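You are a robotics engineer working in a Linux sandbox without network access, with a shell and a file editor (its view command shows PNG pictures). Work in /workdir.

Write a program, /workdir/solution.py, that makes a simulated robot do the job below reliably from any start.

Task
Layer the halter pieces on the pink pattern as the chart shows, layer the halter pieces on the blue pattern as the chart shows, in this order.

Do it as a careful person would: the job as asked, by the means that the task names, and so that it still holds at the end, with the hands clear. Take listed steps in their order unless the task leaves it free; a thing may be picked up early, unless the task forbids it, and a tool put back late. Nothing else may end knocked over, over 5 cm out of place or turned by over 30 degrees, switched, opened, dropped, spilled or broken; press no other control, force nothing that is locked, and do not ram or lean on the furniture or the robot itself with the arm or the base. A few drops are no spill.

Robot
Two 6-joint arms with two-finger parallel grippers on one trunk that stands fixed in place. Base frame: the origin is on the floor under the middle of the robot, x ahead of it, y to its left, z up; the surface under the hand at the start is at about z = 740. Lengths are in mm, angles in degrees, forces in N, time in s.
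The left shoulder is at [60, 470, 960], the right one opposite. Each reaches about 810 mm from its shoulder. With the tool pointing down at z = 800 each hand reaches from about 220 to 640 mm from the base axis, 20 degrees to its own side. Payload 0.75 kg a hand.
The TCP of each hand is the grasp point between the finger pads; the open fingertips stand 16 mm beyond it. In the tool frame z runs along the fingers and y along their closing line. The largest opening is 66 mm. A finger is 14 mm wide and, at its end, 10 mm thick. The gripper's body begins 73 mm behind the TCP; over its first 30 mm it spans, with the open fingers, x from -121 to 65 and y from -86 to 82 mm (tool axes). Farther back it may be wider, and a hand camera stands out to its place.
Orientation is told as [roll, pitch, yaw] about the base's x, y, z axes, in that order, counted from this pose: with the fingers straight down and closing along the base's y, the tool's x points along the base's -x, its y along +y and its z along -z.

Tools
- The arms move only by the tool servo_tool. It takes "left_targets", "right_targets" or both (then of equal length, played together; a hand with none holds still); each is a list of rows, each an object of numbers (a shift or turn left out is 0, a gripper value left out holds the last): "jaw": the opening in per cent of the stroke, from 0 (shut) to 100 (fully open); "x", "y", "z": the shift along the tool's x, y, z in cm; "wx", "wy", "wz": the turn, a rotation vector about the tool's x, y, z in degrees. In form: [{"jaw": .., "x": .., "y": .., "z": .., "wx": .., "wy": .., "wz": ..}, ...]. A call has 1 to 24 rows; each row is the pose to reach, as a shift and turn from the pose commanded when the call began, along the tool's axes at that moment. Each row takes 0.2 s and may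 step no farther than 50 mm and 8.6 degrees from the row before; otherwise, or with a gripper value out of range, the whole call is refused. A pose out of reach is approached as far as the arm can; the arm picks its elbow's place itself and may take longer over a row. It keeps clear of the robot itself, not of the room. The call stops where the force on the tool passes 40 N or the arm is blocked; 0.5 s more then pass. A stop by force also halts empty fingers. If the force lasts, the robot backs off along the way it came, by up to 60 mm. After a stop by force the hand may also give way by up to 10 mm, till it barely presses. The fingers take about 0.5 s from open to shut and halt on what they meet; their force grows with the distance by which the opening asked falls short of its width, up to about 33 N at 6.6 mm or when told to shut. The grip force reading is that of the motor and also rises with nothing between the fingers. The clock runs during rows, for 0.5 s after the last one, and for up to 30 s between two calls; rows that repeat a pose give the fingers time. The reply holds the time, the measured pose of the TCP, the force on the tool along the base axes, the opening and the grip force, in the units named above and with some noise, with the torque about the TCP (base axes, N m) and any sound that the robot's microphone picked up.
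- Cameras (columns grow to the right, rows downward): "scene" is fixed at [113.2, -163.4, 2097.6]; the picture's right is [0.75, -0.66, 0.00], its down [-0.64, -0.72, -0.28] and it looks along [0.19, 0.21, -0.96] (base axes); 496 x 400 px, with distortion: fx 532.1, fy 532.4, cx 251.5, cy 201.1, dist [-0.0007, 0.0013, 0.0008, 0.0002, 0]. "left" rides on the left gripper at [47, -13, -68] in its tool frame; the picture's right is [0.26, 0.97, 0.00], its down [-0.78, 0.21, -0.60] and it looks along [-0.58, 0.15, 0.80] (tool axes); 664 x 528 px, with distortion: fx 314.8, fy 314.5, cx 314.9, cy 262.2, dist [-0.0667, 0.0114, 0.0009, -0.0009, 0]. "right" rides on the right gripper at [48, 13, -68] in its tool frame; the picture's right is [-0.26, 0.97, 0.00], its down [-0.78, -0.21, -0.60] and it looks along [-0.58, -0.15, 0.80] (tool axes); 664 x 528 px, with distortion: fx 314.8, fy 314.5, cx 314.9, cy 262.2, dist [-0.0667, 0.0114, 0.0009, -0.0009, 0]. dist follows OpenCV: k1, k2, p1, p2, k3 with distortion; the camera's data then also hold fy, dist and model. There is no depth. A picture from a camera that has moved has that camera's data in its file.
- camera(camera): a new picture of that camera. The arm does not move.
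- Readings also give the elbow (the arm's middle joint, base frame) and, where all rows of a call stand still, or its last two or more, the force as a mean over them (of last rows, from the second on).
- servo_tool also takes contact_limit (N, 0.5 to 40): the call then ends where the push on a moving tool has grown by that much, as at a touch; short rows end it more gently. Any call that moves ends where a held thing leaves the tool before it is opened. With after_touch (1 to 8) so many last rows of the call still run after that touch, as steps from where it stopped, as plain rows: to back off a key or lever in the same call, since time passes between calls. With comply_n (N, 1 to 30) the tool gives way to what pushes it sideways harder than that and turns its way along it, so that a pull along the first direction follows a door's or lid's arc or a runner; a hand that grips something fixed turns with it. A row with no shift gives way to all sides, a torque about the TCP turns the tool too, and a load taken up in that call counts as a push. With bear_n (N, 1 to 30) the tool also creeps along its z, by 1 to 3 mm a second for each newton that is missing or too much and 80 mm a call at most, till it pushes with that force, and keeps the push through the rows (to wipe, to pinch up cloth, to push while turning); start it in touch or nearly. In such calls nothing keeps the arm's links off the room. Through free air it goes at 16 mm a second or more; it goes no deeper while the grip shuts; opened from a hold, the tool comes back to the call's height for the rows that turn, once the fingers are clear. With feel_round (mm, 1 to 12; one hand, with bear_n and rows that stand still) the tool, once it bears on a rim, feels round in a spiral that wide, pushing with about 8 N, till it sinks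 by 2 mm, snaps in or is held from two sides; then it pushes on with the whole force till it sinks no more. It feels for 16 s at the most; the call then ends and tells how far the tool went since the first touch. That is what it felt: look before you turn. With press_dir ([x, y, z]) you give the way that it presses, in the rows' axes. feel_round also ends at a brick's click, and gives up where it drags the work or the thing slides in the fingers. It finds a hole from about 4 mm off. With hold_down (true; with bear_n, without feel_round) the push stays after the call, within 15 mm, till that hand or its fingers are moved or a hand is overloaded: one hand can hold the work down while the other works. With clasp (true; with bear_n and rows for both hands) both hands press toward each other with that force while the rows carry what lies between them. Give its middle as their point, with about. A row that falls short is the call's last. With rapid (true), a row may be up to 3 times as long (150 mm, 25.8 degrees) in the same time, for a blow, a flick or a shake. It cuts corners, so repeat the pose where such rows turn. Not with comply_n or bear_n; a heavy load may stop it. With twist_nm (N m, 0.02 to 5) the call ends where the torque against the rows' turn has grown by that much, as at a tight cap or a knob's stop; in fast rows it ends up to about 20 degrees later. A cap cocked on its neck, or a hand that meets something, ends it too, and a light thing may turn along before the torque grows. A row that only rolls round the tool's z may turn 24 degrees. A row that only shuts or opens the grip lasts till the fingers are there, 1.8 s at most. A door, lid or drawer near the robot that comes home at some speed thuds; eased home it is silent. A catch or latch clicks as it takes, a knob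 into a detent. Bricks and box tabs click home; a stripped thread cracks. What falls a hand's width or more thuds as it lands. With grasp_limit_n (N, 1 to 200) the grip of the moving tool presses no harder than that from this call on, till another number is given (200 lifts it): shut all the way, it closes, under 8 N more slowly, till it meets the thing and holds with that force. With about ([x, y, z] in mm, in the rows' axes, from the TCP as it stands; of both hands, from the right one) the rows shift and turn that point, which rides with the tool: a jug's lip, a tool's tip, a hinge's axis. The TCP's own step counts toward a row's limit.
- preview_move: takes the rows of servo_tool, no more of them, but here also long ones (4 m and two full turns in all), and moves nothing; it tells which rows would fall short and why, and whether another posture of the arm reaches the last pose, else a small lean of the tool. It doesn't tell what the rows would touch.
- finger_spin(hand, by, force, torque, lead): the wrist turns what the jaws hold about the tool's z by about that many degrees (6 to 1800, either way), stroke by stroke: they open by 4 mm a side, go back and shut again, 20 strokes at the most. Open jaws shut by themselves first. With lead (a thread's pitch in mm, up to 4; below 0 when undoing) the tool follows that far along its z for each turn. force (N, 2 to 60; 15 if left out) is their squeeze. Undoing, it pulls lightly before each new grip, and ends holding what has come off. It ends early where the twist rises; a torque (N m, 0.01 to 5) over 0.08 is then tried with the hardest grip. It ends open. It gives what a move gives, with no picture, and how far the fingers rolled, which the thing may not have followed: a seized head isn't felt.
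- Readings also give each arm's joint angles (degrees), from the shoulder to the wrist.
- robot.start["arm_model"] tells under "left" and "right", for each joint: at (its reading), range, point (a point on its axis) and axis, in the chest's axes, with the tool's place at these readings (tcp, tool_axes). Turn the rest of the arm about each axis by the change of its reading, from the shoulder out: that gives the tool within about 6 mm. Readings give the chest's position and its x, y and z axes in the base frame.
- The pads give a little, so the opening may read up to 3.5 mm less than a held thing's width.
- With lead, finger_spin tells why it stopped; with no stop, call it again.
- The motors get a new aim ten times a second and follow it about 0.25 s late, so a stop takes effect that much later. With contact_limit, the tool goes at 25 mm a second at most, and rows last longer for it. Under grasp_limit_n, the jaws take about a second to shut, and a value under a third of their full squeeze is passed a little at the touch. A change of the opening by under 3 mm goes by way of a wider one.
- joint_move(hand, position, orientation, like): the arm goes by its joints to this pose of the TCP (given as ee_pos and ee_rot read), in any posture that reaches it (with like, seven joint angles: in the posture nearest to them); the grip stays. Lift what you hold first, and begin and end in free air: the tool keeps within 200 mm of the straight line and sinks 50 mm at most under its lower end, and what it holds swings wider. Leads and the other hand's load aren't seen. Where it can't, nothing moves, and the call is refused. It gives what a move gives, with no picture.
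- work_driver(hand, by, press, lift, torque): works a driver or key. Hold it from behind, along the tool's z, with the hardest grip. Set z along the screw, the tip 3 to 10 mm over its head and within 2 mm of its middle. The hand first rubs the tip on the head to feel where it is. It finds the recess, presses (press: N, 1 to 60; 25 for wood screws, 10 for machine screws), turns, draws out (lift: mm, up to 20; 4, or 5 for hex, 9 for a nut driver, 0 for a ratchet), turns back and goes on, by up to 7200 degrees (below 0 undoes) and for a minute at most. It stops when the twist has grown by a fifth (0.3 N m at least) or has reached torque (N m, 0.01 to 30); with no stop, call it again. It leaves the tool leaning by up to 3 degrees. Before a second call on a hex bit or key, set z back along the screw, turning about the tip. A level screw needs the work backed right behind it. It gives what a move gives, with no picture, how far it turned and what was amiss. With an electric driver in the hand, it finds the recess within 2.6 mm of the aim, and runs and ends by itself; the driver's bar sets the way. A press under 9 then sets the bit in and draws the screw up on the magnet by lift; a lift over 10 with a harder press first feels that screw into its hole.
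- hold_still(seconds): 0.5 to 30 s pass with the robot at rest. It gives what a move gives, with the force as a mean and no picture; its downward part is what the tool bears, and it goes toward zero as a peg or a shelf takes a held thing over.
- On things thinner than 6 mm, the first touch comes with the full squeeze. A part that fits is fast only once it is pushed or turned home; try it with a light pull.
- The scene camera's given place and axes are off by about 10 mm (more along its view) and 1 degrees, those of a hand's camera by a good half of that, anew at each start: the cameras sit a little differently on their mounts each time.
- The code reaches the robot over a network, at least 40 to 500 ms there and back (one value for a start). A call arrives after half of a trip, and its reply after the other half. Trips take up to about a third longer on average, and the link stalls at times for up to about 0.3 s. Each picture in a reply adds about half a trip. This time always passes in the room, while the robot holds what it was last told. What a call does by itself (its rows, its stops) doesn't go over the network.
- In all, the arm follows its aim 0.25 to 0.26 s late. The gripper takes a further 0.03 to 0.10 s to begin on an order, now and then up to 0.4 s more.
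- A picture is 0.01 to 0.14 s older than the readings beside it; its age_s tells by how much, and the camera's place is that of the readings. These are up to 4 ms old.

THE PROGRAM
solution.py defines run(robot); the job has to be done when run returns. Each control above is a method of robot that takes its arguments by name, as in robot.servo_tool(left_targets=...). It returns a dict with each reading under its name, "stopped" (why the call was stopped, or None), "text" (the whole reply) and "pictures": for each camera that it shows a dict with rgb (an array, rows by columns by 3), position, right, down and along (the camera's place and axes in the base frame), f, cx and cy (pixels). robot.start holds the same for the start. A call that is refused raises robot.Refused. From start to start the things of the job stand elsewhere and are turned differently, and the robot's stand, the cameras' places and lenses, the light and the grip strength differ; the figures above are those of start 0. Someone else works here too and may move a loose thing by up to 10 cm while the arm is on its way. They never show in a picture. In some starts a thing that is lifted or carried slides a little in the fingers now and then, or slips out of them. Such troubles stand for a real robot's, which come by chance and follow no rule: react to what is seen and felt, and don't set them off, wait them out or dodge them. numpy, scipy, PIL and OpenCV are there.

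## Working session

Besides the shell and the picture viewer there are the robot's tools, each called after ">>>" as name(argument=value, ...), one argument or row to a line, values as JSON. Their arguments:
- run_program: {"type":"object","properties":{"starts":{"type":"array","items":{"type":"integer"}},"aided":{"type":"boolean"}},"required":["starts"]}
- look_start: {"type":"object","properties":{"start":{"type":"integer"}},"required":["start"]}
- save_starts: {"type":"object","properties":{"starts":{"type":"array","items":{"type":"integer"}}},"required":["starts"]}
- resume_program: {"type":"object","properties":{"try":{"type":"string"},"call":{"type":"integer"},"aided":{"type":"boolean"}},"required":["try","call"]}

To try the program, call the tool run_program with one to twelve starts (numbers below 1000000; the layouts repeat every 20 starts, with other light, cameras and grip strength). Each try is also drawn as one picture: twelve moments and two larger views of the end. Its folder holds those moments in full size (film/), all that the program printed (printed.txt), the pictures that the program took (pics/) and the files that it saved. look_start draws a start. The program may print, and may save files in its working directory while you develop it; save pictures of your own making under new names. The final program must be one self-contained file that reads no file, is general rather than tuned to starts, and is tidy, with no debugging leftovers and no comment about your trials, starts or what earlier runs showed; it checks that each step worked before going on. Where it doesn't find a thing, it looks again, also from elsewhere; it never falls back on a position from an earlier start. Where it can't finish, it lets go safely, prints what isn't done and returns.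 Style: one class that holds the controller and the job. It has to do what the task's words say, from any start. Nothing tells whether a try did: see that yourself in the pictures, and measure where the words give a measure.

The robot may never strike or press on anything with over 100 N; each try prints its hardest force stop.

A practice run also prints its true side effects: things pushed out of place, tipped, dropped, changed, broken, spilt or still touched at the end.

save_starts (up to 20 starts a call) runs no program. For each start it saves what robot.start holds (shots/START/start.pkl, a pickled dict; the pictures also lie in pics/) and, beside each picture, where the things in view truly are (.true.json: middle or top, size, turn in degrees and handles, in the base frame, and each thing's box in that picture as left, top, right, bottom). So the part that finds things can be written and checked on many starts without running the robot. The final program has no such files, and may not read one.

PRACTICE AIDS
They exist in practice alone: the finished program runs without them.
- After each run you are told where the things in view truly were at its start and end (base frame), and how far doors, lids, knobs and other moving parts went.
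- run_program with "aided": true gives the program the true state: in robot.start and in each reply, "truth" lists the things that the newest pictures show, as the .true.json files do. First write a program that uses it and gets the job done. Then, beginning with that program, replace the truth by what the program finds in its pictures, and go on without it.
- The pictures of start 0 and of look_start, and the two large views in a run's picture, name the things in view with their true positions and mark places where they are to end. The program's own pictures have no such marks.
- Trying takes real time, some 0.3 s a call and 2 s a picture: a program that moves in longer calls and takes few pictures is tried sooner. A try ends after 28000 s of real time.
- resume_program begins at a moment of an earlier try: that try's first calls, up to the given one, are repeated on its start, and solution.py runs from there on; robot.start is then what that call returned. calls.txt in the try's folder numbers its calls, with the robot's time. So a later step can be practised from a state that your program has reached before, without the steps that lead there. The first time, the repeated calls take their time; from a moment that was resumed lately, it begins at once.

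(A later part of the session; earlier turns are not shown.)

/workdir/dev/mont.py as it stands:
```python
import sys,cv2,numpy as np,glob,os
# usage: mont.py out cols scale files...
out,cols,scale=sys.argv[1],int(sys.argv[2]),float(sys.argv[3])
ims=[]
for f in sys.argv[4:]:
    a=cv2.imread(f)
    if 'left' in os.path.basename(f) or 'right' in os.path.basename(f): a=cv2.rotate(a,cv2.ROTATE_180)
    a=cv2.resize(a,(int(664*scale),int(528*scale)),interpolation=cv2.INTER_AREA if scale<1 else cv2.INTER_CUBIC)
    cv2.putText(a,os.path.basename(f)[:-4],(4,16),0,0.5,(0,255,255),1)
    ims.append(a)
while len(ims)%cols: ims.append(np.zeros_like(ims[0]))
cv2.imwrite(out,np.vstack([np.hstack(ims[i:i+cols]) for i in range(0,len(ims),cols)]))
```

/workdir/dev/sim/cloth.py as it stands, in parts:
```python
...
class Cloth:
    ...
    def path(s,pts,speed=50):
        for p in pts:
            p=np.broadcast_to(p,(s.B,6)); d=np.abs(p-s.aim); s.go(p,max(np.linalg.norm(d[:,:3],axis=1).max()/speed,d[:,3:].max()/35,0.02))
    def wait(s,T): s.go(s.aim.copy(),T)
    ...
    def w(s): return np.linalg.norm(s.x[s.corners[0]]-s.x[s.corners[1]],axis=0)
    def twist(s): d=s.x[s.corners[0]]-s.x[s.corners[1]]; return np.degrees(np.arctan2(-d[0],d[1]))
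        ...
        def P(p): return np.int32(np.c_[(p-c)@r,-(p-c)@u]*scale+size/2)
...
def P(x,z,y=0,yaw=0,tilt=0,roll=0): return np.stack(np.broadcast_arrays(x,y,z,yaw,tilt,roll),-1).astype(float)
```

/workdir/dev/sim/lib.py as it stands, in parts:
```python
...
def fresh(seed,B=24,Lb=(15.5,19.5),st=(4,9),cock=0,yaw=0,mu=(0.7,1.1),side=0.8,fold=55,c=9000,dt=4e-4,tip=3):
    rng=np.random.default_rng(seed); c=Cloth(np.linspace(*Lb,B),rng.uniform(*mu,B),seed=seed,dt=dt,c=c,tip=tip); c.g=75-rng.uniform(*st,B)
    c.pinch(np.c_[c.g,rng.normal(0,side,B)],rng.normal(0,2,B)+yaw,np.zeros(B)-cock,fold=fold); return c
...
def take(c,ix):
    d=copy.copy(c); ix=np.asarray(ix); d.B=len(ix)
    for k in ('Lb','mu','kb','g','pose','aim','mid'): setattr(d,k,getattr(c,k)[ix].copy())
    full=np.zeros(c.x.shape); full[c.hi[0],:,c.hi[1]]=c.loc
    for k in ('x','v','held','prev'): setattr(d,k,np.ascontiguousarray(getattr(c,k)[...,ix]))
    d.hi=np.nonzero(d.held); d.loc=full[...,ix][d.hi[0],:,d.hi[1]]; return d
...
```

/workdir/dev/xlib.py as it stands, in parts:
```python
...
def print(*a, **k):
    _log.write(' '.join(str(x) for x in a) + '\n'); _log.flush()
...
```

```bash
cd /workdir; cat runs/010_start*/log.txt | grep -v sink | cut -c1-200; cat runs/005_start2/printed.txt | cut -c1-200 | head -50; python3 dev/mont.py tmp/a.png 5 0.45 runs/005_start2/x_*.png
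```

```text
  piece [309.7 314. ] 180.0 (np.int64(88), np.int64(88)) top 750.0
LEVEL gold 750.7 -0.8
TEST gold w 28 tail 14 h 1.3 1.8 to 1.0 | 0.0 (0.0, 24.4) up [750.0] after 750.0 
TEST gold w 28 tail 14 h 1.3 1.2 to 0.0 | 0.0 (0.0, 25.7) up [750.0] after 750.0 
TEST gold w 28 tail 14 h 0.8 0.5 to 0.0 | 0.3 (0.3, 25.8) up [750.0] after 750.0 
TEST gold w 40 tail -4 h 1.3 1.6 to 0.0 | 0.0 (0.0, 25.4) up [750.0] after 750.0 
  piece [ 309.4 -379.7] -0.1 (np.int64(98), np.int64(98)) top 750.0
  STOP right 133.1 stopped in row 1 (right hand): the force on the tool passed its limit at 40 N (the readings are from after the [ 339.5 -379.7  750.8]
LEVEL mesh 749.6 1.2
TEST mesh w 40 tail 6 h 1.3 1.4 to 0.0 | 2.8 (2.6, 32.8) up [799.0] after 758.0 
  piece [ 485.7 -206.3] -0.0 (np.int64(120), np.int64(120)) top 750.0
LEVEL lining 749.9 1.0
TEST lining w 34 tail 6 h 0.8 1.2 to 0.0 | 1.9 (1.9, 30.4) up [780.0] after 770.0 
  piece [309.3 -32.7] 0.0 (np.int64(91), np.int64(92)) top 750.0
LEVEL lining 749.7 1.2
TEST lining w 40 tail 14 h 1.3 1.4 to 0.0 | 3.4 (2.5, 5.2) up [784.0] after 757.0 
  piece [310.3 310.8] 180.0 (np.int64(100), np.int64(100)) top 750.0
LEVEL gold 749.9 0.9
TEST gold w 34 tail -4 h -1.0 1.2 to 0.0 | 2.1 (2.1, 33.1) up [783.0] after 753.0 
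TEST gold w 34 tail 6 h 1.3 6.2 to 1.0 | 0.1 (0.1, 25.8) up [753.0] after 753.0 
TEST gold w 40 tail 6 h -1.0 7.0 to 0.0 | 0.0 (0.0, 25.8) up [753.0] after 753.0 
.py", line 577, in experiment
    st = s.move(arm, raised(g - u*4, mat+22), step=6, rest=1); o2 = s.state[h+'_opening'], s.state[h+'_grasp_force']
  File "solution.py", line 261, in move
    return self.follow(arm, self.line(start, end, step), **options)
           ~~~~~~~~~~~^^^^^^^^^^^^^^^^^^^^^^^^^^^^^^^^^^^^^^^^^^^^^
  File "solution.py", line 239, in follow
    raise GiveUp(f"the {arm.name} hand cannot reach {np.round(place)}")
<run_path>.GiveUp: the left hand cannot reach [ 11. 527. 676.]

  piece [312.  312.5] -180.0 (np.int64(101), np.int64(101)) top 750.0
LEVEL gold 748.8 0.0
  STOP left 57.2 stopped in row 2 (left hand): the force on the tool passed its limit at 40 N (the readings are from after the  [282.5 312.4 751.1]
TEST gold w 28 tail -4 h 0.8 3.2 to 0.0 | 2.6 (2.6, 24.2) up [814.0] after 799.0 
  piece [ 311.8 -381.2] -0.1 (np.int64(104), np.int64(104)) top 750.0
LEVEL mesh 749.1 1.4
TEST mesh w 28 tail -4 h 1.3 1.4 to 1.0 | 0.1 (0.1, 18.0) up [750.0] after 750.0 
TIPLOST
  piece [ 488.  -207.7] -0.0 (np.int64(120), np.int64(120)) top 750.0
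LEVEL lining 749.0 1.5
TEST lining w 34 tail 14 h 1.3 1.4 to 1.0 | 2.9 (2.3, 2.7) up [781.0] after 756.0 
  piece [311.7 -34.2] -0.0 (np.int64(102), np.int64(102)) top 750.0
LEVEL lining 748.9 1.1
TEST lining w 28 tail -4 h 0.3 0.1 to 1.0 | 0.0 (0.0, 19.2) up [750.0] after 750.0 
TEST lining w 34 tail 6 h 0.3 -0.1 to 1.0 | 12.8 (12.7, 24.2) up [790.0] after 810.0 
  piece [313.6 317.4] 180.0 (np.int64(92), np.int64(92)) top 750.0
LEVEL gold 750.2 0.0
  STOP left 48.1 stopped in row 2 (left hand): the force on the tool passed its limit at 40 N (the readings are from after the  [285.9 316.7 753.5]
TEST gold w 34 tail 14 h 0.3 1.7 to 1.0 | 2.8 (2.2, 20.5) up [789.0] after 762.0 
  piece [ 313.4 -376.4] -0.0 (np.int64(97), np.int64(97)) top 750.0
LEVEL mesh 749.2 1.5
TEST mesh w 28 tail 14 h 1.3 1.5 to 1.0 | 0.0 (0.0, 15.8) up [752.0] after 752.0 
TEST mesh w 40 tail 14 h 0.3 1.7 to 0.0 | 6.2 (1.8, 21.3) up [782.0] after 762.0 
  piece [ 489.6 -202.9] -0.0 (np.int64(120), np.int64(120)) top 750.0
LEVEL lining 749.9 -0.2
  STOP right 152.3 stopped in row 3 (right hand): the force on the tool passed its limit at 40 N (the readings are from after the [ 523.3 -200.9  757.6]
TEST lining w 40 tail 14 h -1.0 1.6 to 0.0 | 2.8 (2.1, 6.8) up [782.0] after 804.0 
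  piece [310.2 316.5] -180.0 (np.int64(93), np.int64(93)) top 750.0
LEVEL gold 749.9 0.8
TEST gold w 34 tail 6 h 1.3 1.0 to 0.0 | 1.9 (1.9, 33.0) up [779.0] after 756.0 
  piece [ 309.9 -377.1] -0.0 (np.int64(90), np.int64(90)) top 750.0
  STOP right 95.6 stopped in row 1 (right hand): the force on the tool passed its limit at 40 N (the readings are from after the [ 339.9 -378.5  751. ]
LEVEL mesh 750.3 0.8
TEST mesh w 40 tail 6 h -1.0 -0.2 to 0.0 | 3.0 (3.0, 9.8) up [799.0] after 818.0 
cal        t=1.5 l tip [372.3 351.8 901.1] miss [ 0.3 -1.2  1.1] F [2.2, -1.2, 6.5] open 65.9 0.0 
tips 0.8695652173913043 [-1.1 -0.5  2.8]
cal True [-0.4  0.1 -0.4]
cal True [ 0.7  0.5 -0.4]
cal        t=13.4 r tip [ 370.8 -108.4  899.3] miss [-1.2 -1.4 -0.7] F [12.3, 13.8, -0.3] open 66.0 0.0 
tips 0.8586956521739131 [ 2.  -1.6 -4.4]
cal True [-0.8  0.3 -0.4]
cal True [-0.7 -0.2 -0.2]
obs        t=26.3 r tip [318.8  29.8 816.7] miss [ -3.2  -3.2 -13.3] F [-6.3, -6.5, 6.8] open 66.0 0.0 
pattern [312.4 290.1  -0. ] -0.0187933144646752 74
===== gold
piece [312.3 463.6] 180.02735320611393 106 101
above      t=35.6 l tip [250.  464.1 766.1] miss [-3.3  0.5  9.1] F [4.2, -0.6, 7.5] open 20.7 0.1 
settled    t=39.4 l tip [248.8 463.7 765.4] miss [-4.5  0.1  8.4] F [1.4, 2.1, 7.9] open 20.7 0.0 
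pressed    t=40.8 l tip [252.4 464.1 761.7] miss [-0.9  0.5 14.7] F [-0.6, -0.6, 7.9] open 20.7 0.0 
pinched    t=43.7 l tip [253.  464.4 761.5] miss [-0.4  0.8 14.5] F [-0.3, 0.4, 4.1] open 0.0 26.0 
   T goldpinched gold piece [329.0, 466.0, 750.0] [[375.0, 393.0, 750.0], [379.0, 533.0, 750.0], [349.0, 533.0, 750.0], [237.0, 466.0, 750.0]] 750.0
   T goldpinched gold piece [505.0, 120.0, 750.0] [[525.0, 53.0, 750.0], [555.0, 53.0, 750.0], [551.0, 193.0, 750.0], [413.0, 120.0, 750.0]] 750.0
hung       t=47.9 l tip [361.7 463.5 932. ] miss [-1.6 -0.1 17. ] F [-1.2, -0.5, -10.7] open 0.0 26.1 
over       t=50.9 l tip [236.4 291.  928.8] miss [-1.   0.9 13.8] F [-5.7, 9.2, -4.1] open 0.0 26.1 
   T goldhang gold piece [329.0, 466.0, 750.0] [[375.0, 393.0, 750.0], [379.0, 533.0, 750.0], [349.0, 533.0, 750.0], [237.0, 466.0, 750.0]] 750.0
   T goldhang gold piece [505.0, 120.0, 750.0] [[525.0, 53.0, 750.0], [555.0, 53.0, 750.0], [551.0, 193.0, 750.0], [413.0, 120.0, 750.0]] 750.0
half       t=55.1 l tip [297.1 291.4 851. ] miss [-0.3  1.2 13. ] F [-9.9, 6.8, 1.1] open 0.0 26.1 
   T goldhalf gold piece [329.0, 466.0, 750.0] [[375.0, 393.0, 750.0], [379.0, 533.0, 750.0], [349.0, 533.0, 750.0], [237.0, 466.0, 750.0]] 750.0
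   T goldhalf gold piece [505.0, 120.0, 750.0] [[525.0, 53.0, 750.0], [555.0, 53.0, 750.0], [551.0, 193.0, 750.0], [413.0, 120.0, 750.0]] 750.0
down       t=62.8 l tip [357.3 294.2 760.3] miss [-4.1  4.1  1.3] F [4.4, -2.2, 3.9] open 0.0 25.7 
   T golddown gold piece [329.0, 466.0, 750.0] [[375.0, 393.0, 750.0], [379.0, 533.0, 750.0], [349.0, 533.0, 750.0], [237.0, 466.0, 750.0]] 750.0
   T golddown gold piece [505.0, 120.0, 750.0] [[525.0, 53.0, 750.0], [555.0, 53.0, 750.0], [551.0, 193.0, 750.0], [413.0, 120.0, 750.0]] 750.0
opened     t=65.0 l tip [356.4 295.5 761.4] miss [-5.   5.4  2.4] F [4.3, -3.8, -8.4] open 30.1 0.0 
   T golddone gold piece [329.0, 466.0, 750.0] [[375.0, 393.0, 750.0], [379.0, 533.0, 750.0], [349.0, 533.0, 750.0], [237.0, 466.0, 750.0]] 750.0
   T golddone gold piece [505.0, 120.0, 750.0] [[525.0, 53.0, 750.0], [555.0, 53.0, 750.0], [551.0, 193.0, 750.0], [413.0, 120.0, 750.0]] 750.0
===== mesh
piece [489.  290.6] 0.0432903089472323 68 65
above      t=73.3 l tip [546.9 290.6 768.6] miss [-1.1  0.  11.6] F [4.6, -2.4, 5.2] open 19.8 0.1 
settled    t=77.2 l tip [546.6 290.4 762.5] miss [-1.4 -0.2  5.5] F [-5.5, 3.0, 1.2] open 19.8 0.0 
pressed    t=78.6 l tip [545.7 291.5 757.4] miss [-2.2  0.9 10.4] F [-2.1, 0.7, 4.2] open 19.8 0.0 
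pinched    t=81.8 l tip [545.5 291.4 756.3] miss [-2.4  0.8  9.3] F [-8.1, 2.7, 3.9] open 0.1 25.1 
   T meshpinched mesh piece [471.0, 293.0, 750.0] [[451.0, 226.0, 750.0], [563.0, 293.0, 750.0], [425.0, 366.0, 750.0], [421.0, 226.0, 750.0]] 750.0
   T meshpinched mesh piece [295.0, -226.0, 750.0] [[275.0, -293.0, 750.0], [387.0, -226.0, 750.0], [249.0, -153.0, 750.0], [245.0, -293.0, 750.0]] 750.0
hung       t=86.0 l tip [436.6 289.4 928.6] miss [-1.3 -1.1 13.6] F [-1.4, 2.1, -9.9] open 0.1 25.6 
over       t=89.1 l tip [237.5 288.6 932.7] miss [ 0.1 -1.6 17.7] F [9.1, -9.4, 0.6] open 0.1 26.0 
   T meshhang mesh piece [471.0, 293.0, 750.0] [[451.0, 226.0, 750.0], [563.0, 293.0, 750.0], [425.0, 366.0, 750.0], [421.0, 226.0, 750.0]] 750.0
   T meshhang mesh piece [295.0, -226.0, 750.0] [[275.0, -293.0, 750.0], [387.0, -226.0, 750.0], [249.0, -153.0, 750.0], [245.0, -293.0, 750.0]] 750.0
half       t=93.3 l tip [297.3 292.  853. ] miss [-0.1  1.9 13. ] F [-10.9, 6.4, 1.5] open 0.1 25.6 
   T meshhalf mesh piece [471.0, 293.0, 750.0] [[451.0, 226.0, 750.0], [563.0, 293.0, 750.0], [425.0, 366.0, 750.0], [421.0, 226.0, 750.0]] 750.0
   T meshhalf mesh piece [295.0, -226.0, 750.0] [[275.0, -293.0, 750.0], [387.0, -226.0, 750.0], [249.0, -153.0, 750.0], [245.0, -293.0, 750.0]] 750.0
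down       t=101.1 l tip [358.1 293.5 762.3] miss [-3.3  3.4  1.3] F [-10.0, 5.9, 2.6] open 0.1 25.5 
   T meshdown mesh piece [471.0, 293.0, 750.0] [[451.0, 226.0, 750.0], [563.0, 293.0, 750.0], [425.0, 366.0, 750.0], [421.0, 226.0, 750.0]] 750.0
   T meshdown mesh piece [295.0, -226.0, 750.0] [[275.0, -293.0, 750.0], [387.0, -226.0, 750.0], [249.0, -153.0, 750.0], [245.0, -293.0, 750.0]] 750.0
opened     t=103.6 l tip [357.8 294.1 763.1] miss [-3.6  4.   2.1] F [1.3, -0.7, -7.9] open 30.1 0.1 
```

View /workdir/tmp/a.png

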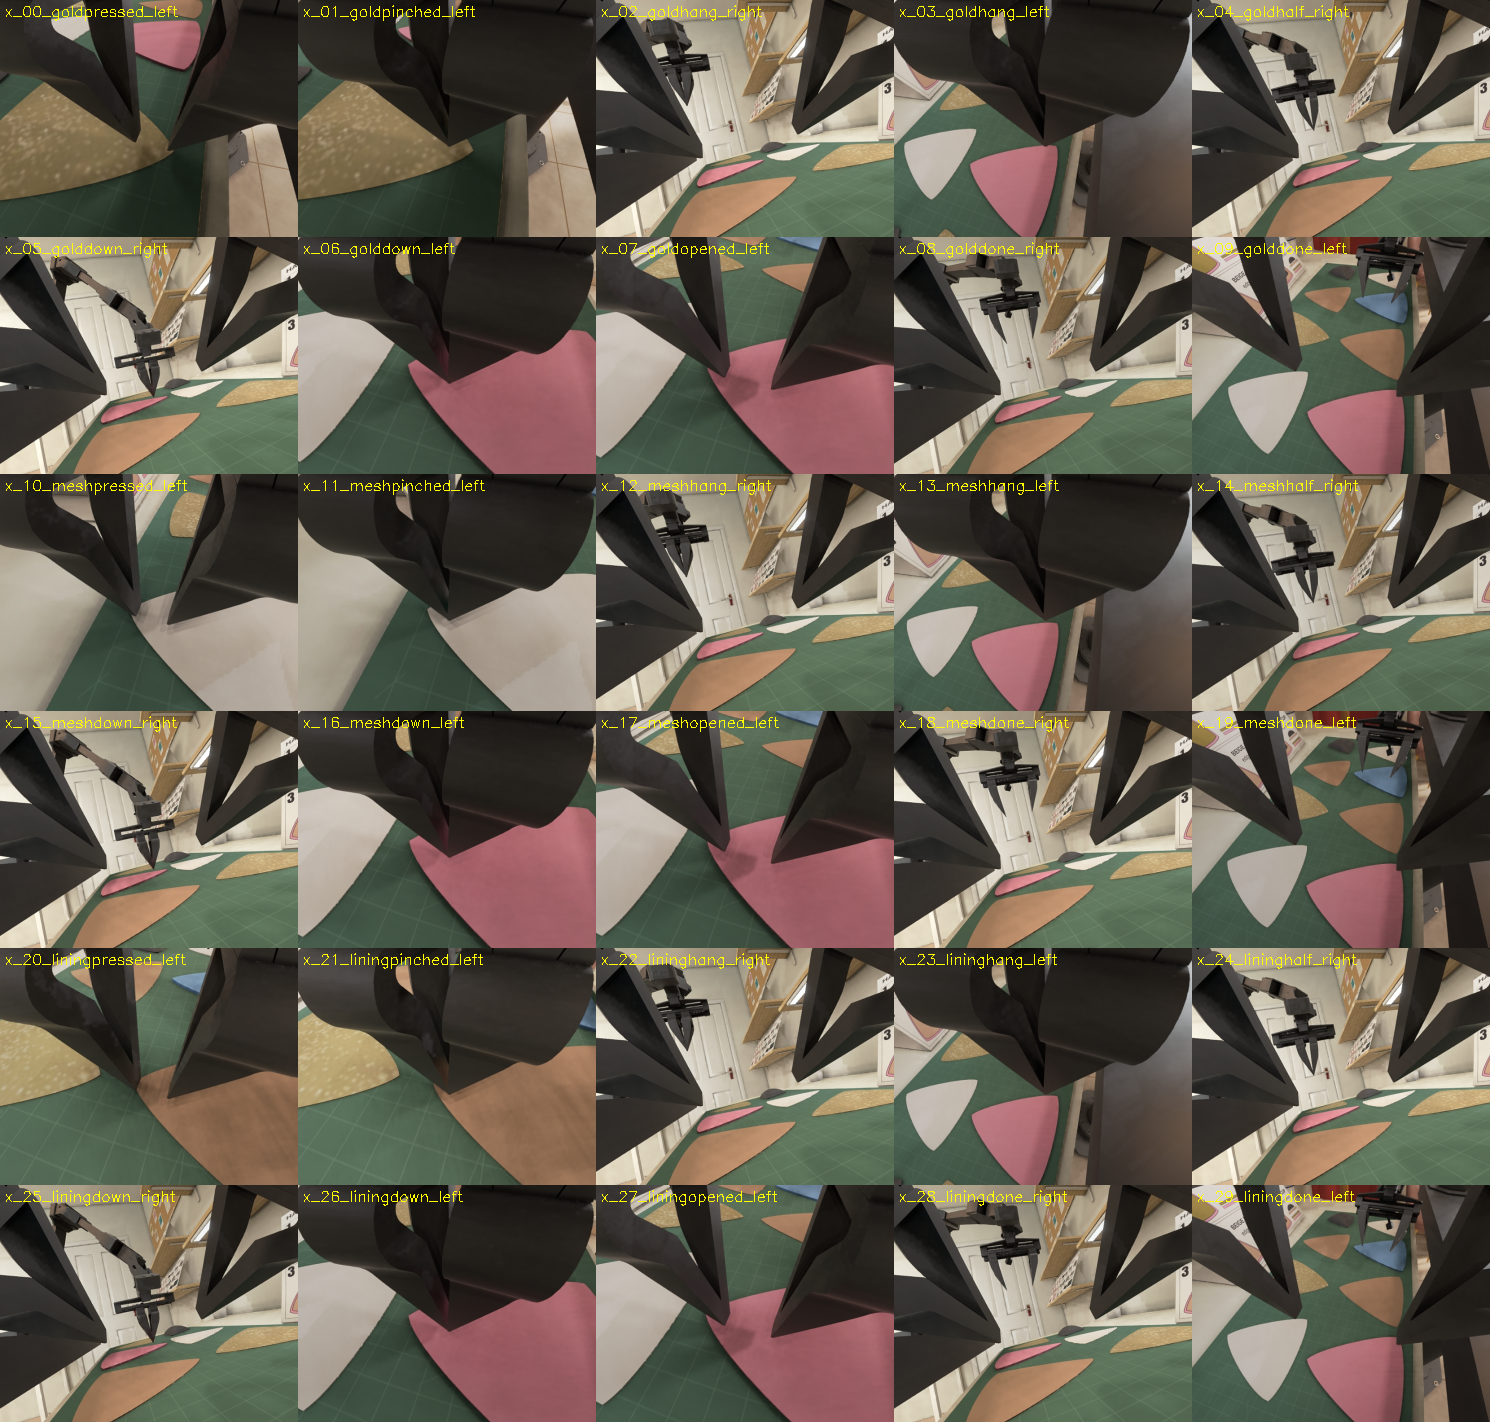

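```bash
cd /workdir; python3 - <<'E'
import glob,re,cv2,numpy as np
ims=[]
for d in sorted(glob.glob('runs/017_start*')):
    R=[l.split(None,5) for l in open(d+'/log.txt') if l.startswith('R ')]
    H=sorted(glob.glob(d+'/x_*hang*.png')); En=sorted(glob.glob(d+'/x_*end*.png'))
    for r,h,e in zip(R,H,En):
        if r[3]!='F1' or r[1]=='mesh': continue
        v=eval(r[5]); p=[]
        for f in (h,e):
            a=cv2.rotate(cv2.imread(f),cv2.ROTATE_180)[150:528,120:620]; a=(255*(a/255.)**0.7).astype(np.uint8); p.append(cv2.resize(a,None,fx=0.5,fy=0.5,interpolation=cv2.INTER_AREA))
        a=np.hstack(p); cv2.putText(a,f"{d[9:]} {r[1]}{r[2]} {r[4]} > {v['w']} z{v['z']} l{v['l']}",(4,14),0,0.5,(0,255,255),1); ims.append(a)
while len(ims)%3: ims.append(ims[0]*0)
cv2.imwrite('tmp/a.png',np.vstack([np.hstack(ims[i:i+3]) for i in range(0,len(ims),3)]))
E
grep -h PINCH runs/017_start*/log.txt
```

```text
PINCH st 7 [-7.7  0.3] stops 1 (1.6, 29.3) 1.6 
PINCH st 7 [-9.9 -1.8] stops 0 (1.9, 29.1) 1.9 
PINCH st 7 [-2.3  0.3] stops 0 (0.6, 24.2) 0.6 
PINCH st 7 [-7.9  1.4] stops 0 (1.7, 28.1) 1.7 
PINCH st 7 [-6.3  1.4] stops 0 (1.4, 24.1) 1.6 
PINCH st 7 [-7.2  1.3] stops 0 (2.1, 22.8) 2.1 
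PINCH st 7 [-3.6  1.3] stops 0 (0.5, 23.1) 0.4 
PINCH st 7 [-7.5  0.8] stops 0 (1.4, 24.1) 1.4 
PINCH st 7 [-4.8  2.9] stops 0 (1.3, 21.0) 1.3 
PINCH st 7 [-8.1 -1.3] stops 1 (1.7, 21.2) 1.7 
PINCH st 7 [-4.6 -0. ] stops 1 (1.5, 20.5) 1.4 
PINCH st 7 [-7.1  1.5] stops 0 (1.6, 20.6) 1.6 
PINCH st 7 [-5. -0.] stops 1 (1.8, 33.4) 1.8 
PINCH st 7 [-7.7  0.7] stops 1 (1.8, 32.0) 1.8 
PINCH st 7 [-5.5  1.3] stops 1 (1.1, 33.7) 1.3 
PINCH st 7 [-5.4 -0.2] stops 1 (1.6, 32.8) 1.6 
PINCH st 7 [-4.5  1.6] stops 1 (1.8, 26.1) 1.8 
PINCH st 7 [-7.1 -1.7] stops 1 (1.6, 25.6) 1.6 
PINCH st 7 [-3.9 -0.4] stops 1 (1.4, 26.1) 1.3 
PINCH st 7 [-8.7  0.3] stops 1 (1.6, 25.7) 1.6 
PINCH st 7 [-6.6 -0.2] stops 1 (1.5, 29.9) 1.5 
PINCH st 7 [-7.3  0.1] stops 1 (1.7, 29.9) 1.7 
PINCH st 7 [-3.9  0.3] stops 1 (1.4, 29.8) 1.4 
PINCH st 7 [-7.2  2.3] stops 1 (1.6, 29.8) 1.6 
```

View /workdir/tmp/a.png

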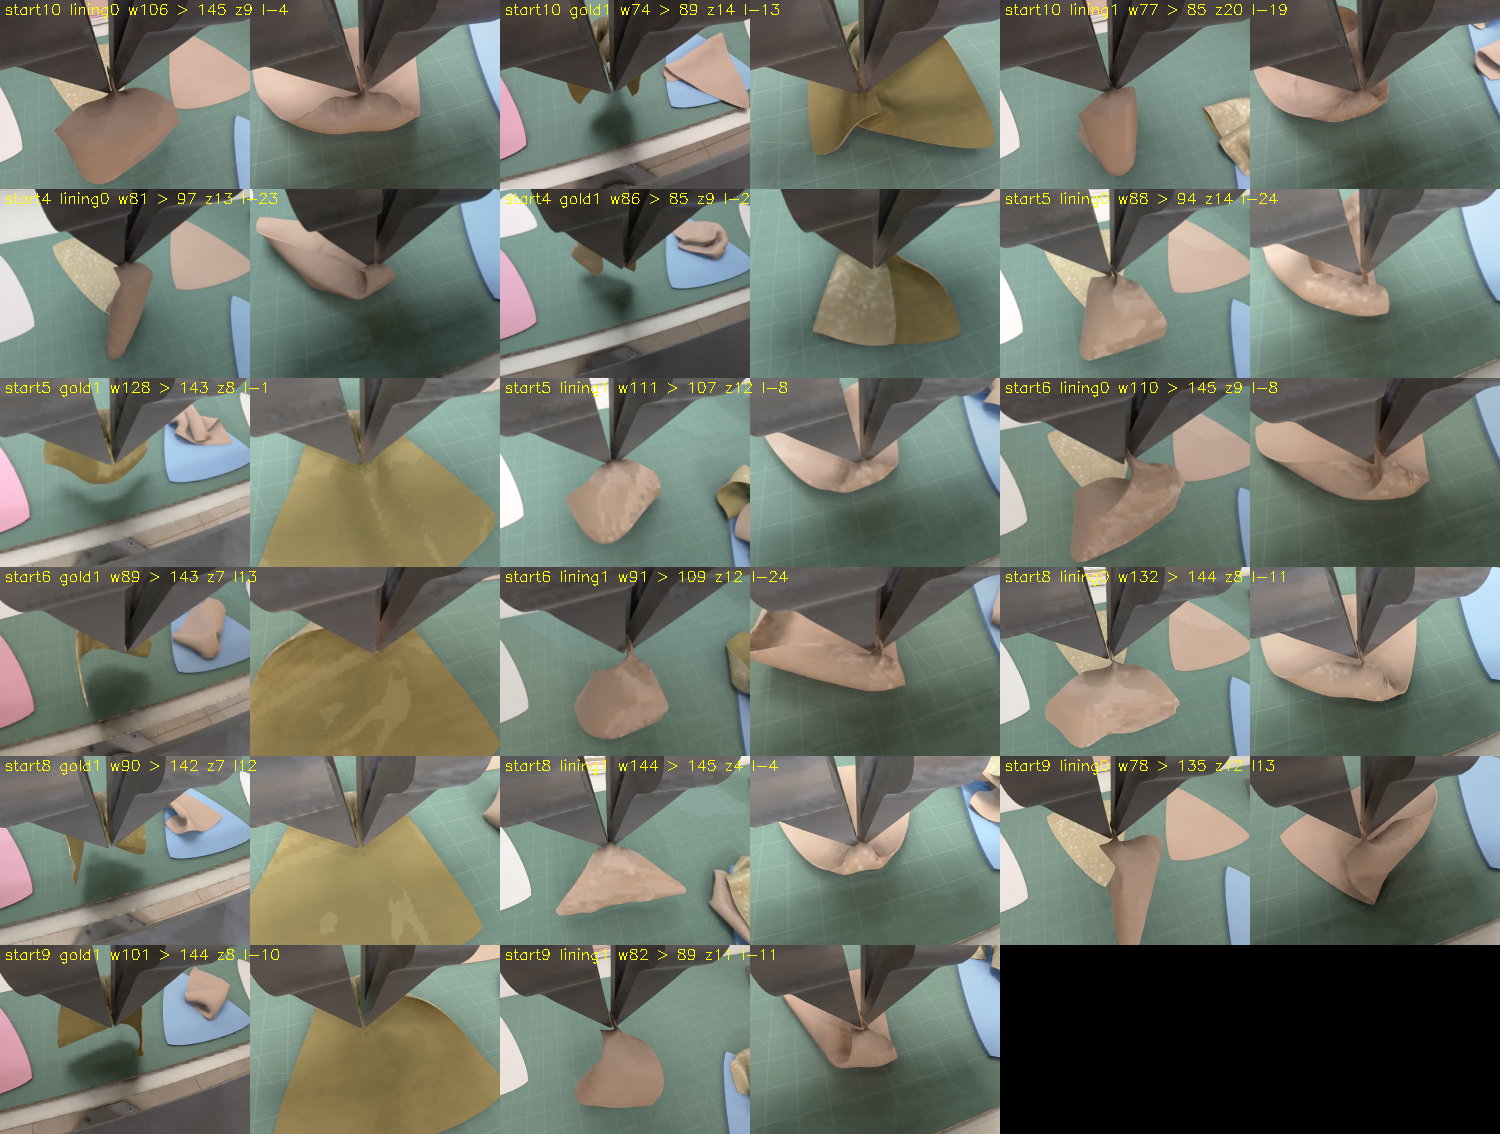

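```bash
cd /workdir/dev/sim; cat > u1.py <<'E'
from lib import *
def pinched(seed):
    f=f'pin{seed}.pkl'
    if not os.path.exists(f): pickle.dump(fresh(seed,12,Lb=(14.5,18.5),tip=1),open(f,'wb'))
    return pickle.load(open(f,'rb'))
def edge(c):
    a,b=c.x[c.corners[0]],c.x[c.corners[1]]; return (a+b)/2,c.twist()
def job(a):
    k,seed=a; c=pinched(seed); out=[]
    def rec(t): m,tw=edge(c); out.append(f"{t:>14s} w {' '.join(f'{w:3.0f}' for w in c.w())}  cz {m[2].mean():.0f} x {m[0].mean():.0f}±{m[0].std():.0f} y {m[1].mean():.0f}±{m[1].std():.0f} t {tw.mean():.0f}±{tw.std():.0f}")
    c.path([P(c.g,18),P(50,45)],60)
    if k=='lift':
        for x,z in ((20,75),(0,88),(-15,98),(-25,105),(-35,112),(-40,120),(-45,140)): c.path([P(x,z)],40); c.wait(0.4); rec(f'{x},{z}')
    else:
        h=k
        for x in (0,-60,-120,-180): c.path([P(x,h)],60)
        c.wait(.4); rec(f'h{h} back'); 
        for x in (-120,-60,0,60): c.path([P(x,h)],60)
        c.wait(.4); rec(f'h{h} fwd')
    return out
if __name__=='__main__':
    with Pool(2) as p:
        p.map(pinched,(0,3))
        for r in p.map(job,[(k,s) for k in ('lift',55,75,90,100) for s in (0,3)],1): print('\n'.join(r))
E
time OMP_NUM_THREADS=1 python3 u1.py
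```

```text
         20,75 w 146 146 146 146 146 146 146 146 146 146 146 146  cz 1 x -61±1 y -0±0 t 2±3
          0,88 w 146 146 146 146 146 146 146 146 146 146 146 146  cz 2 x -61±1 y -0±0 t 3±4
        -15,98 w 146 146 146 146 146 146 146 146 146 146 146 146  cz 4 x -62±1 y -0±1 t 4±5
       -25,105 w 143 146 146 146 143 146 145 144 146 146 143 146  cz 6 x -62±3 y -1±1 t 5±7
       -35,112 w  95 146  97 146 115 114 120 113 146 146 124 146  cz 7 x -56±8 y 2±5 t 6±9
       -40,120 w  55 145  65 145  78  84  92  94 144 145 102 124  cz 11 x -55±7 y 3±3 t -5±10
       -45,140 w  77  77  83  84  88  92  92  87  92 105  97 105  cz 28 x -52±5 y 9±12 t 8±47
         20,75 w 146 146 146 146 146 146 146 146 146 146 146 146  cz 1 x -61±1 y 0±0 t -2±2
          0,88 w 146 146 146 146 146 146 146 146 146 146 146 146  cz 2 x -61±1 y 0±0 t -2±3
        -15,98 w 146 118 142 130 146 144 146 146 146 146 146 146  cz 4 x -58±7 y 2±5 t -1±7
       -25,105 w 145  90 113 110 144 114 145 146 146 144 146 145  cz 6 x -54±13 y -0±8 t -5±10
       -35,112 w  97  75  88  75 136  96 117 101 146 117 117 117  cz 7 x -46±11 y 2±11 t -4±23
       -40,120 w  74  70  61  76 103  81 101  83 146  94 108  96  cz 11 x -53±8 y -1±10 t -6±43
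       -45,140 w  74  73  75  78  80  78  82  92 112  94  96 103  cz 30 x -54±7 y -1±10 t 1±40
      h55 back w 146 146 146 146 146 146 146 146 146 146 146 146  cz 0 x -121±20 y 9±11 t 8±6
       h55 fwd w 146 146 146 146 146 146 146 146 146 146 146 146  cz 1 x -46±3 y 1±10 t 2±6
      h55 back w 146 146 146 146 146 146 146 146 146 146 146 146  cz 0 x -129±13 y -3±10 t -5±7
       h55 fwd w 146 138 146 146 146 146 146 146 146 146 146 146  cz 0 x -45±4 y 0±8 t -3±8
      h75 back w 146 146 146 146 146 146 146 146 146 146 146 146  cz 1 x -144±23 y 8±12 t 10±9
       h75 fwd w 135 146 136 146 135 146 146 138 146 146 139 146  cz 1 x -28±3 y 0±9 t 1±7
      h75 back w 146 146 146 146 146 146 146 146 146 146 146 146  cz 1 x -152±15 y -4±10 t -6±9
       h75 fwd w 146 134 137 136 146 138 146 146 146 146 146 146  cz 1 x -26±4 y -0±7 t -4±11
      h90 back w 146 146 146 146 146 146 146 146 146 146 146 146  cz 3 x -163±24 y 7±11 t 13±13
       h90 fwd w 126 146 126 137 129 128 129 135 146 146 135 134  cz 0 x -8±6 y -2±9 t -4±9
      h90 back w 146 146 145 145 146 145 146 146 146 146 146 146  cz 3 x -171±16 y -4±10 t -9±12
       h90 fwd w 134 128 133 130 132 134 131 131 146 132 138 135  cz 0 x -6±6 y 1±5 t -1±17
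     h100 back w 127 146 123 146 130 131 137 146 146 146 145 146  cz 4 x -179±27 y 1±11 t 24±24
      h100 fwd w   8 146 112 131 120 106 119 128 138 146 128 129  cz 1 x 10±12 y -7±10 t -18±22
     h100 back w 146 119 145 126 145 144 145 146 146 146 145 145  cz 6 x -186±19 y -0±11 t -16±20
      h100 fwd w 130 109 126 117 123 126 121 123 146 125 133 129  cz 1 x 15±9 y 3±5 t 7±33
real	1m27.394s
user	2m45.616s
sys	0m0.221s
```

```bash
cd /workdir/dev/sim; cat > u2.py <<'E'
from u1 import *
def pose(c):
    ix=c.V[:,0]<-25; V=c.V[ix]; out=[]
    for i in range(c.B):
        X=c.x[ix,:2,i]; a=V-V.mean(0); b=X-X.mean(0); th=np.arctan2((a[:,0]*b[:,1]-a[:,1]*b[:,0]).sum(),(a*b).sum())
        R=np.array([[np.cos(th),-np.sin(th)],[np.sin(th),np.cos(th)]]); out.append([*(X.mean(0)-R@V.mean(0)),np.degrees(th)])
    return np.array(out)
def job(a):
    h,R,ang,seed=a; c=pinched(seed); c=take(c,[0,2,4,6,8,11]); out=[]
    back={10:1,25:6,50:22,75:50}[h]
    c.path([P(c.g-back*0.3,min(h,18)),P(c.g-back,h)],60); c.path([P(c.g-back+15,h)],60); c.wait(.3); p0=pose(c).mean(0)
    N=np.array([-35.0+p0[0],0]); L=(c.g-back+15)-N[0]; phi=0
    def step(ds,k):
        nonlocal N,phi
        phi+=k*ds; N=N+ds*np.array([np.cos(phi-k*ds/2),np.sin(phi-k*ds/2)]); c.path([P(N[0]+L*np.cos(phi),h,N[1]+L*np.sin(phi),np.degrees(phi))],70)
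    def rec(t):
        c.wait(.3); p=pose(c); u=np.array([np.cos(phi),np.sin(phi)]); n=p[:,:2]-35*np.c_[np.cos(np.radians(p[:,2])),np.sin(np.radians(p[:,2]))]-N
        al,la,da=n@u,n@[-u[1],u[0]],p[:,2]-np.degrees(phi)
        out.append(f"{t} w{c.w().min():.0f} al {al.mean():+.0f}±{al.std():.0f} lat {la.mean():+.0f}±{la.std():.0f} ang {da.mean():+.0f}±{da.std():.1f}")
    for i in range(8): step(R*np.radians(ang)/8,1/R)
    rec('turn'); step(60,0); rec('+60')
    return f'h{h} R{R} shift{p0[0]:.0f} '+' | '.join(out)
if __name__=='__main__':
    with Pool(2) as p:
        for r in p.map(job,[(h,R,ang,0) for h in (10,25,50,75) for R,ang in ((25,90),(70,90),(200,32))],1): print(r)
E
time OMP_NUM_THREADS=1 python3 u2.py; cd /workdir; python3 dev/mont.py tmp/a.png 3 0.75 shots/16/pics/*scene.png shots/16/pics/*left.png shots/16/pics/*right.png
```

```text
h10 R25 shift11 turn w146 al +9±1 lat +14±1 ang -12±2.7 | +60 w146 al +1±1 lat +9±2 ang -1±2.7
h10 R70 shift11 turn w146 al +2±1 lat +15±2 ang -5±2.2 | +60 w146 al +1±1 lat +8±2 ang +1±3.0
h10 R200 shift11 turn w146 al +0±2 lat +3±2 ang +3±3.1 | +60 w146 al +0±2 lat +1±3 ang +5±3.6
h25 R25 shift13 turn w145 al +12±1 lat +14±2 ang -15±3.0 | +60 w146 al +1±1 lat +10±2 ang -1±3.1
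h25 R70 shift13 turn w146 al +3±1 lat +18±1 ang -7±2.5 | +60 w146 al +1±1 lat +10±2 ang -0±3.6
h25 R200 shift13 turn w146 al +0±1 lat +5±2 ang +2±3.6 | +60 w146 al -0±1 lat +3±3 ang +4±4.2
h50 R25 shift14 turn w146 al +17±1 lat +16±2 ang -22±4.4 | +60 w146 al +2±1 lat +13±2 ang -2±4.4
h50 R70 shift14 turn w146 al +4±0 lat +21±2 ang -9±5.0 | +60 w146 al +1±1 lat +11±3 ang -1±5.9
h50 R200 shift14 turn w146 al -0±1 lat +8±2 ang +2±5.4 | +60 w146 al -0±1 lat +5±3 ang +4±5.9
h75 R25 shift7 turn w146 al +18±1 lat +18±4 ang -26±7.6 | +60 w146 al +3±1 lat +13±2 ang -2±6.6
h75 R70 shift7 turn w145 al +5±0 lat +19±3 ang -9±8.6 | +60 w146 al +2±1 lat +10±3 ang +1±8.2
h75 R200 shift7 turn w146 al +2±1 lat +9±2 ang +2±7.5 | +60 w146 al +1±1 lat +7±3 ang +5±7.4
real	0m53.164s
user	1m42.095s
sys	0m0.232s
```

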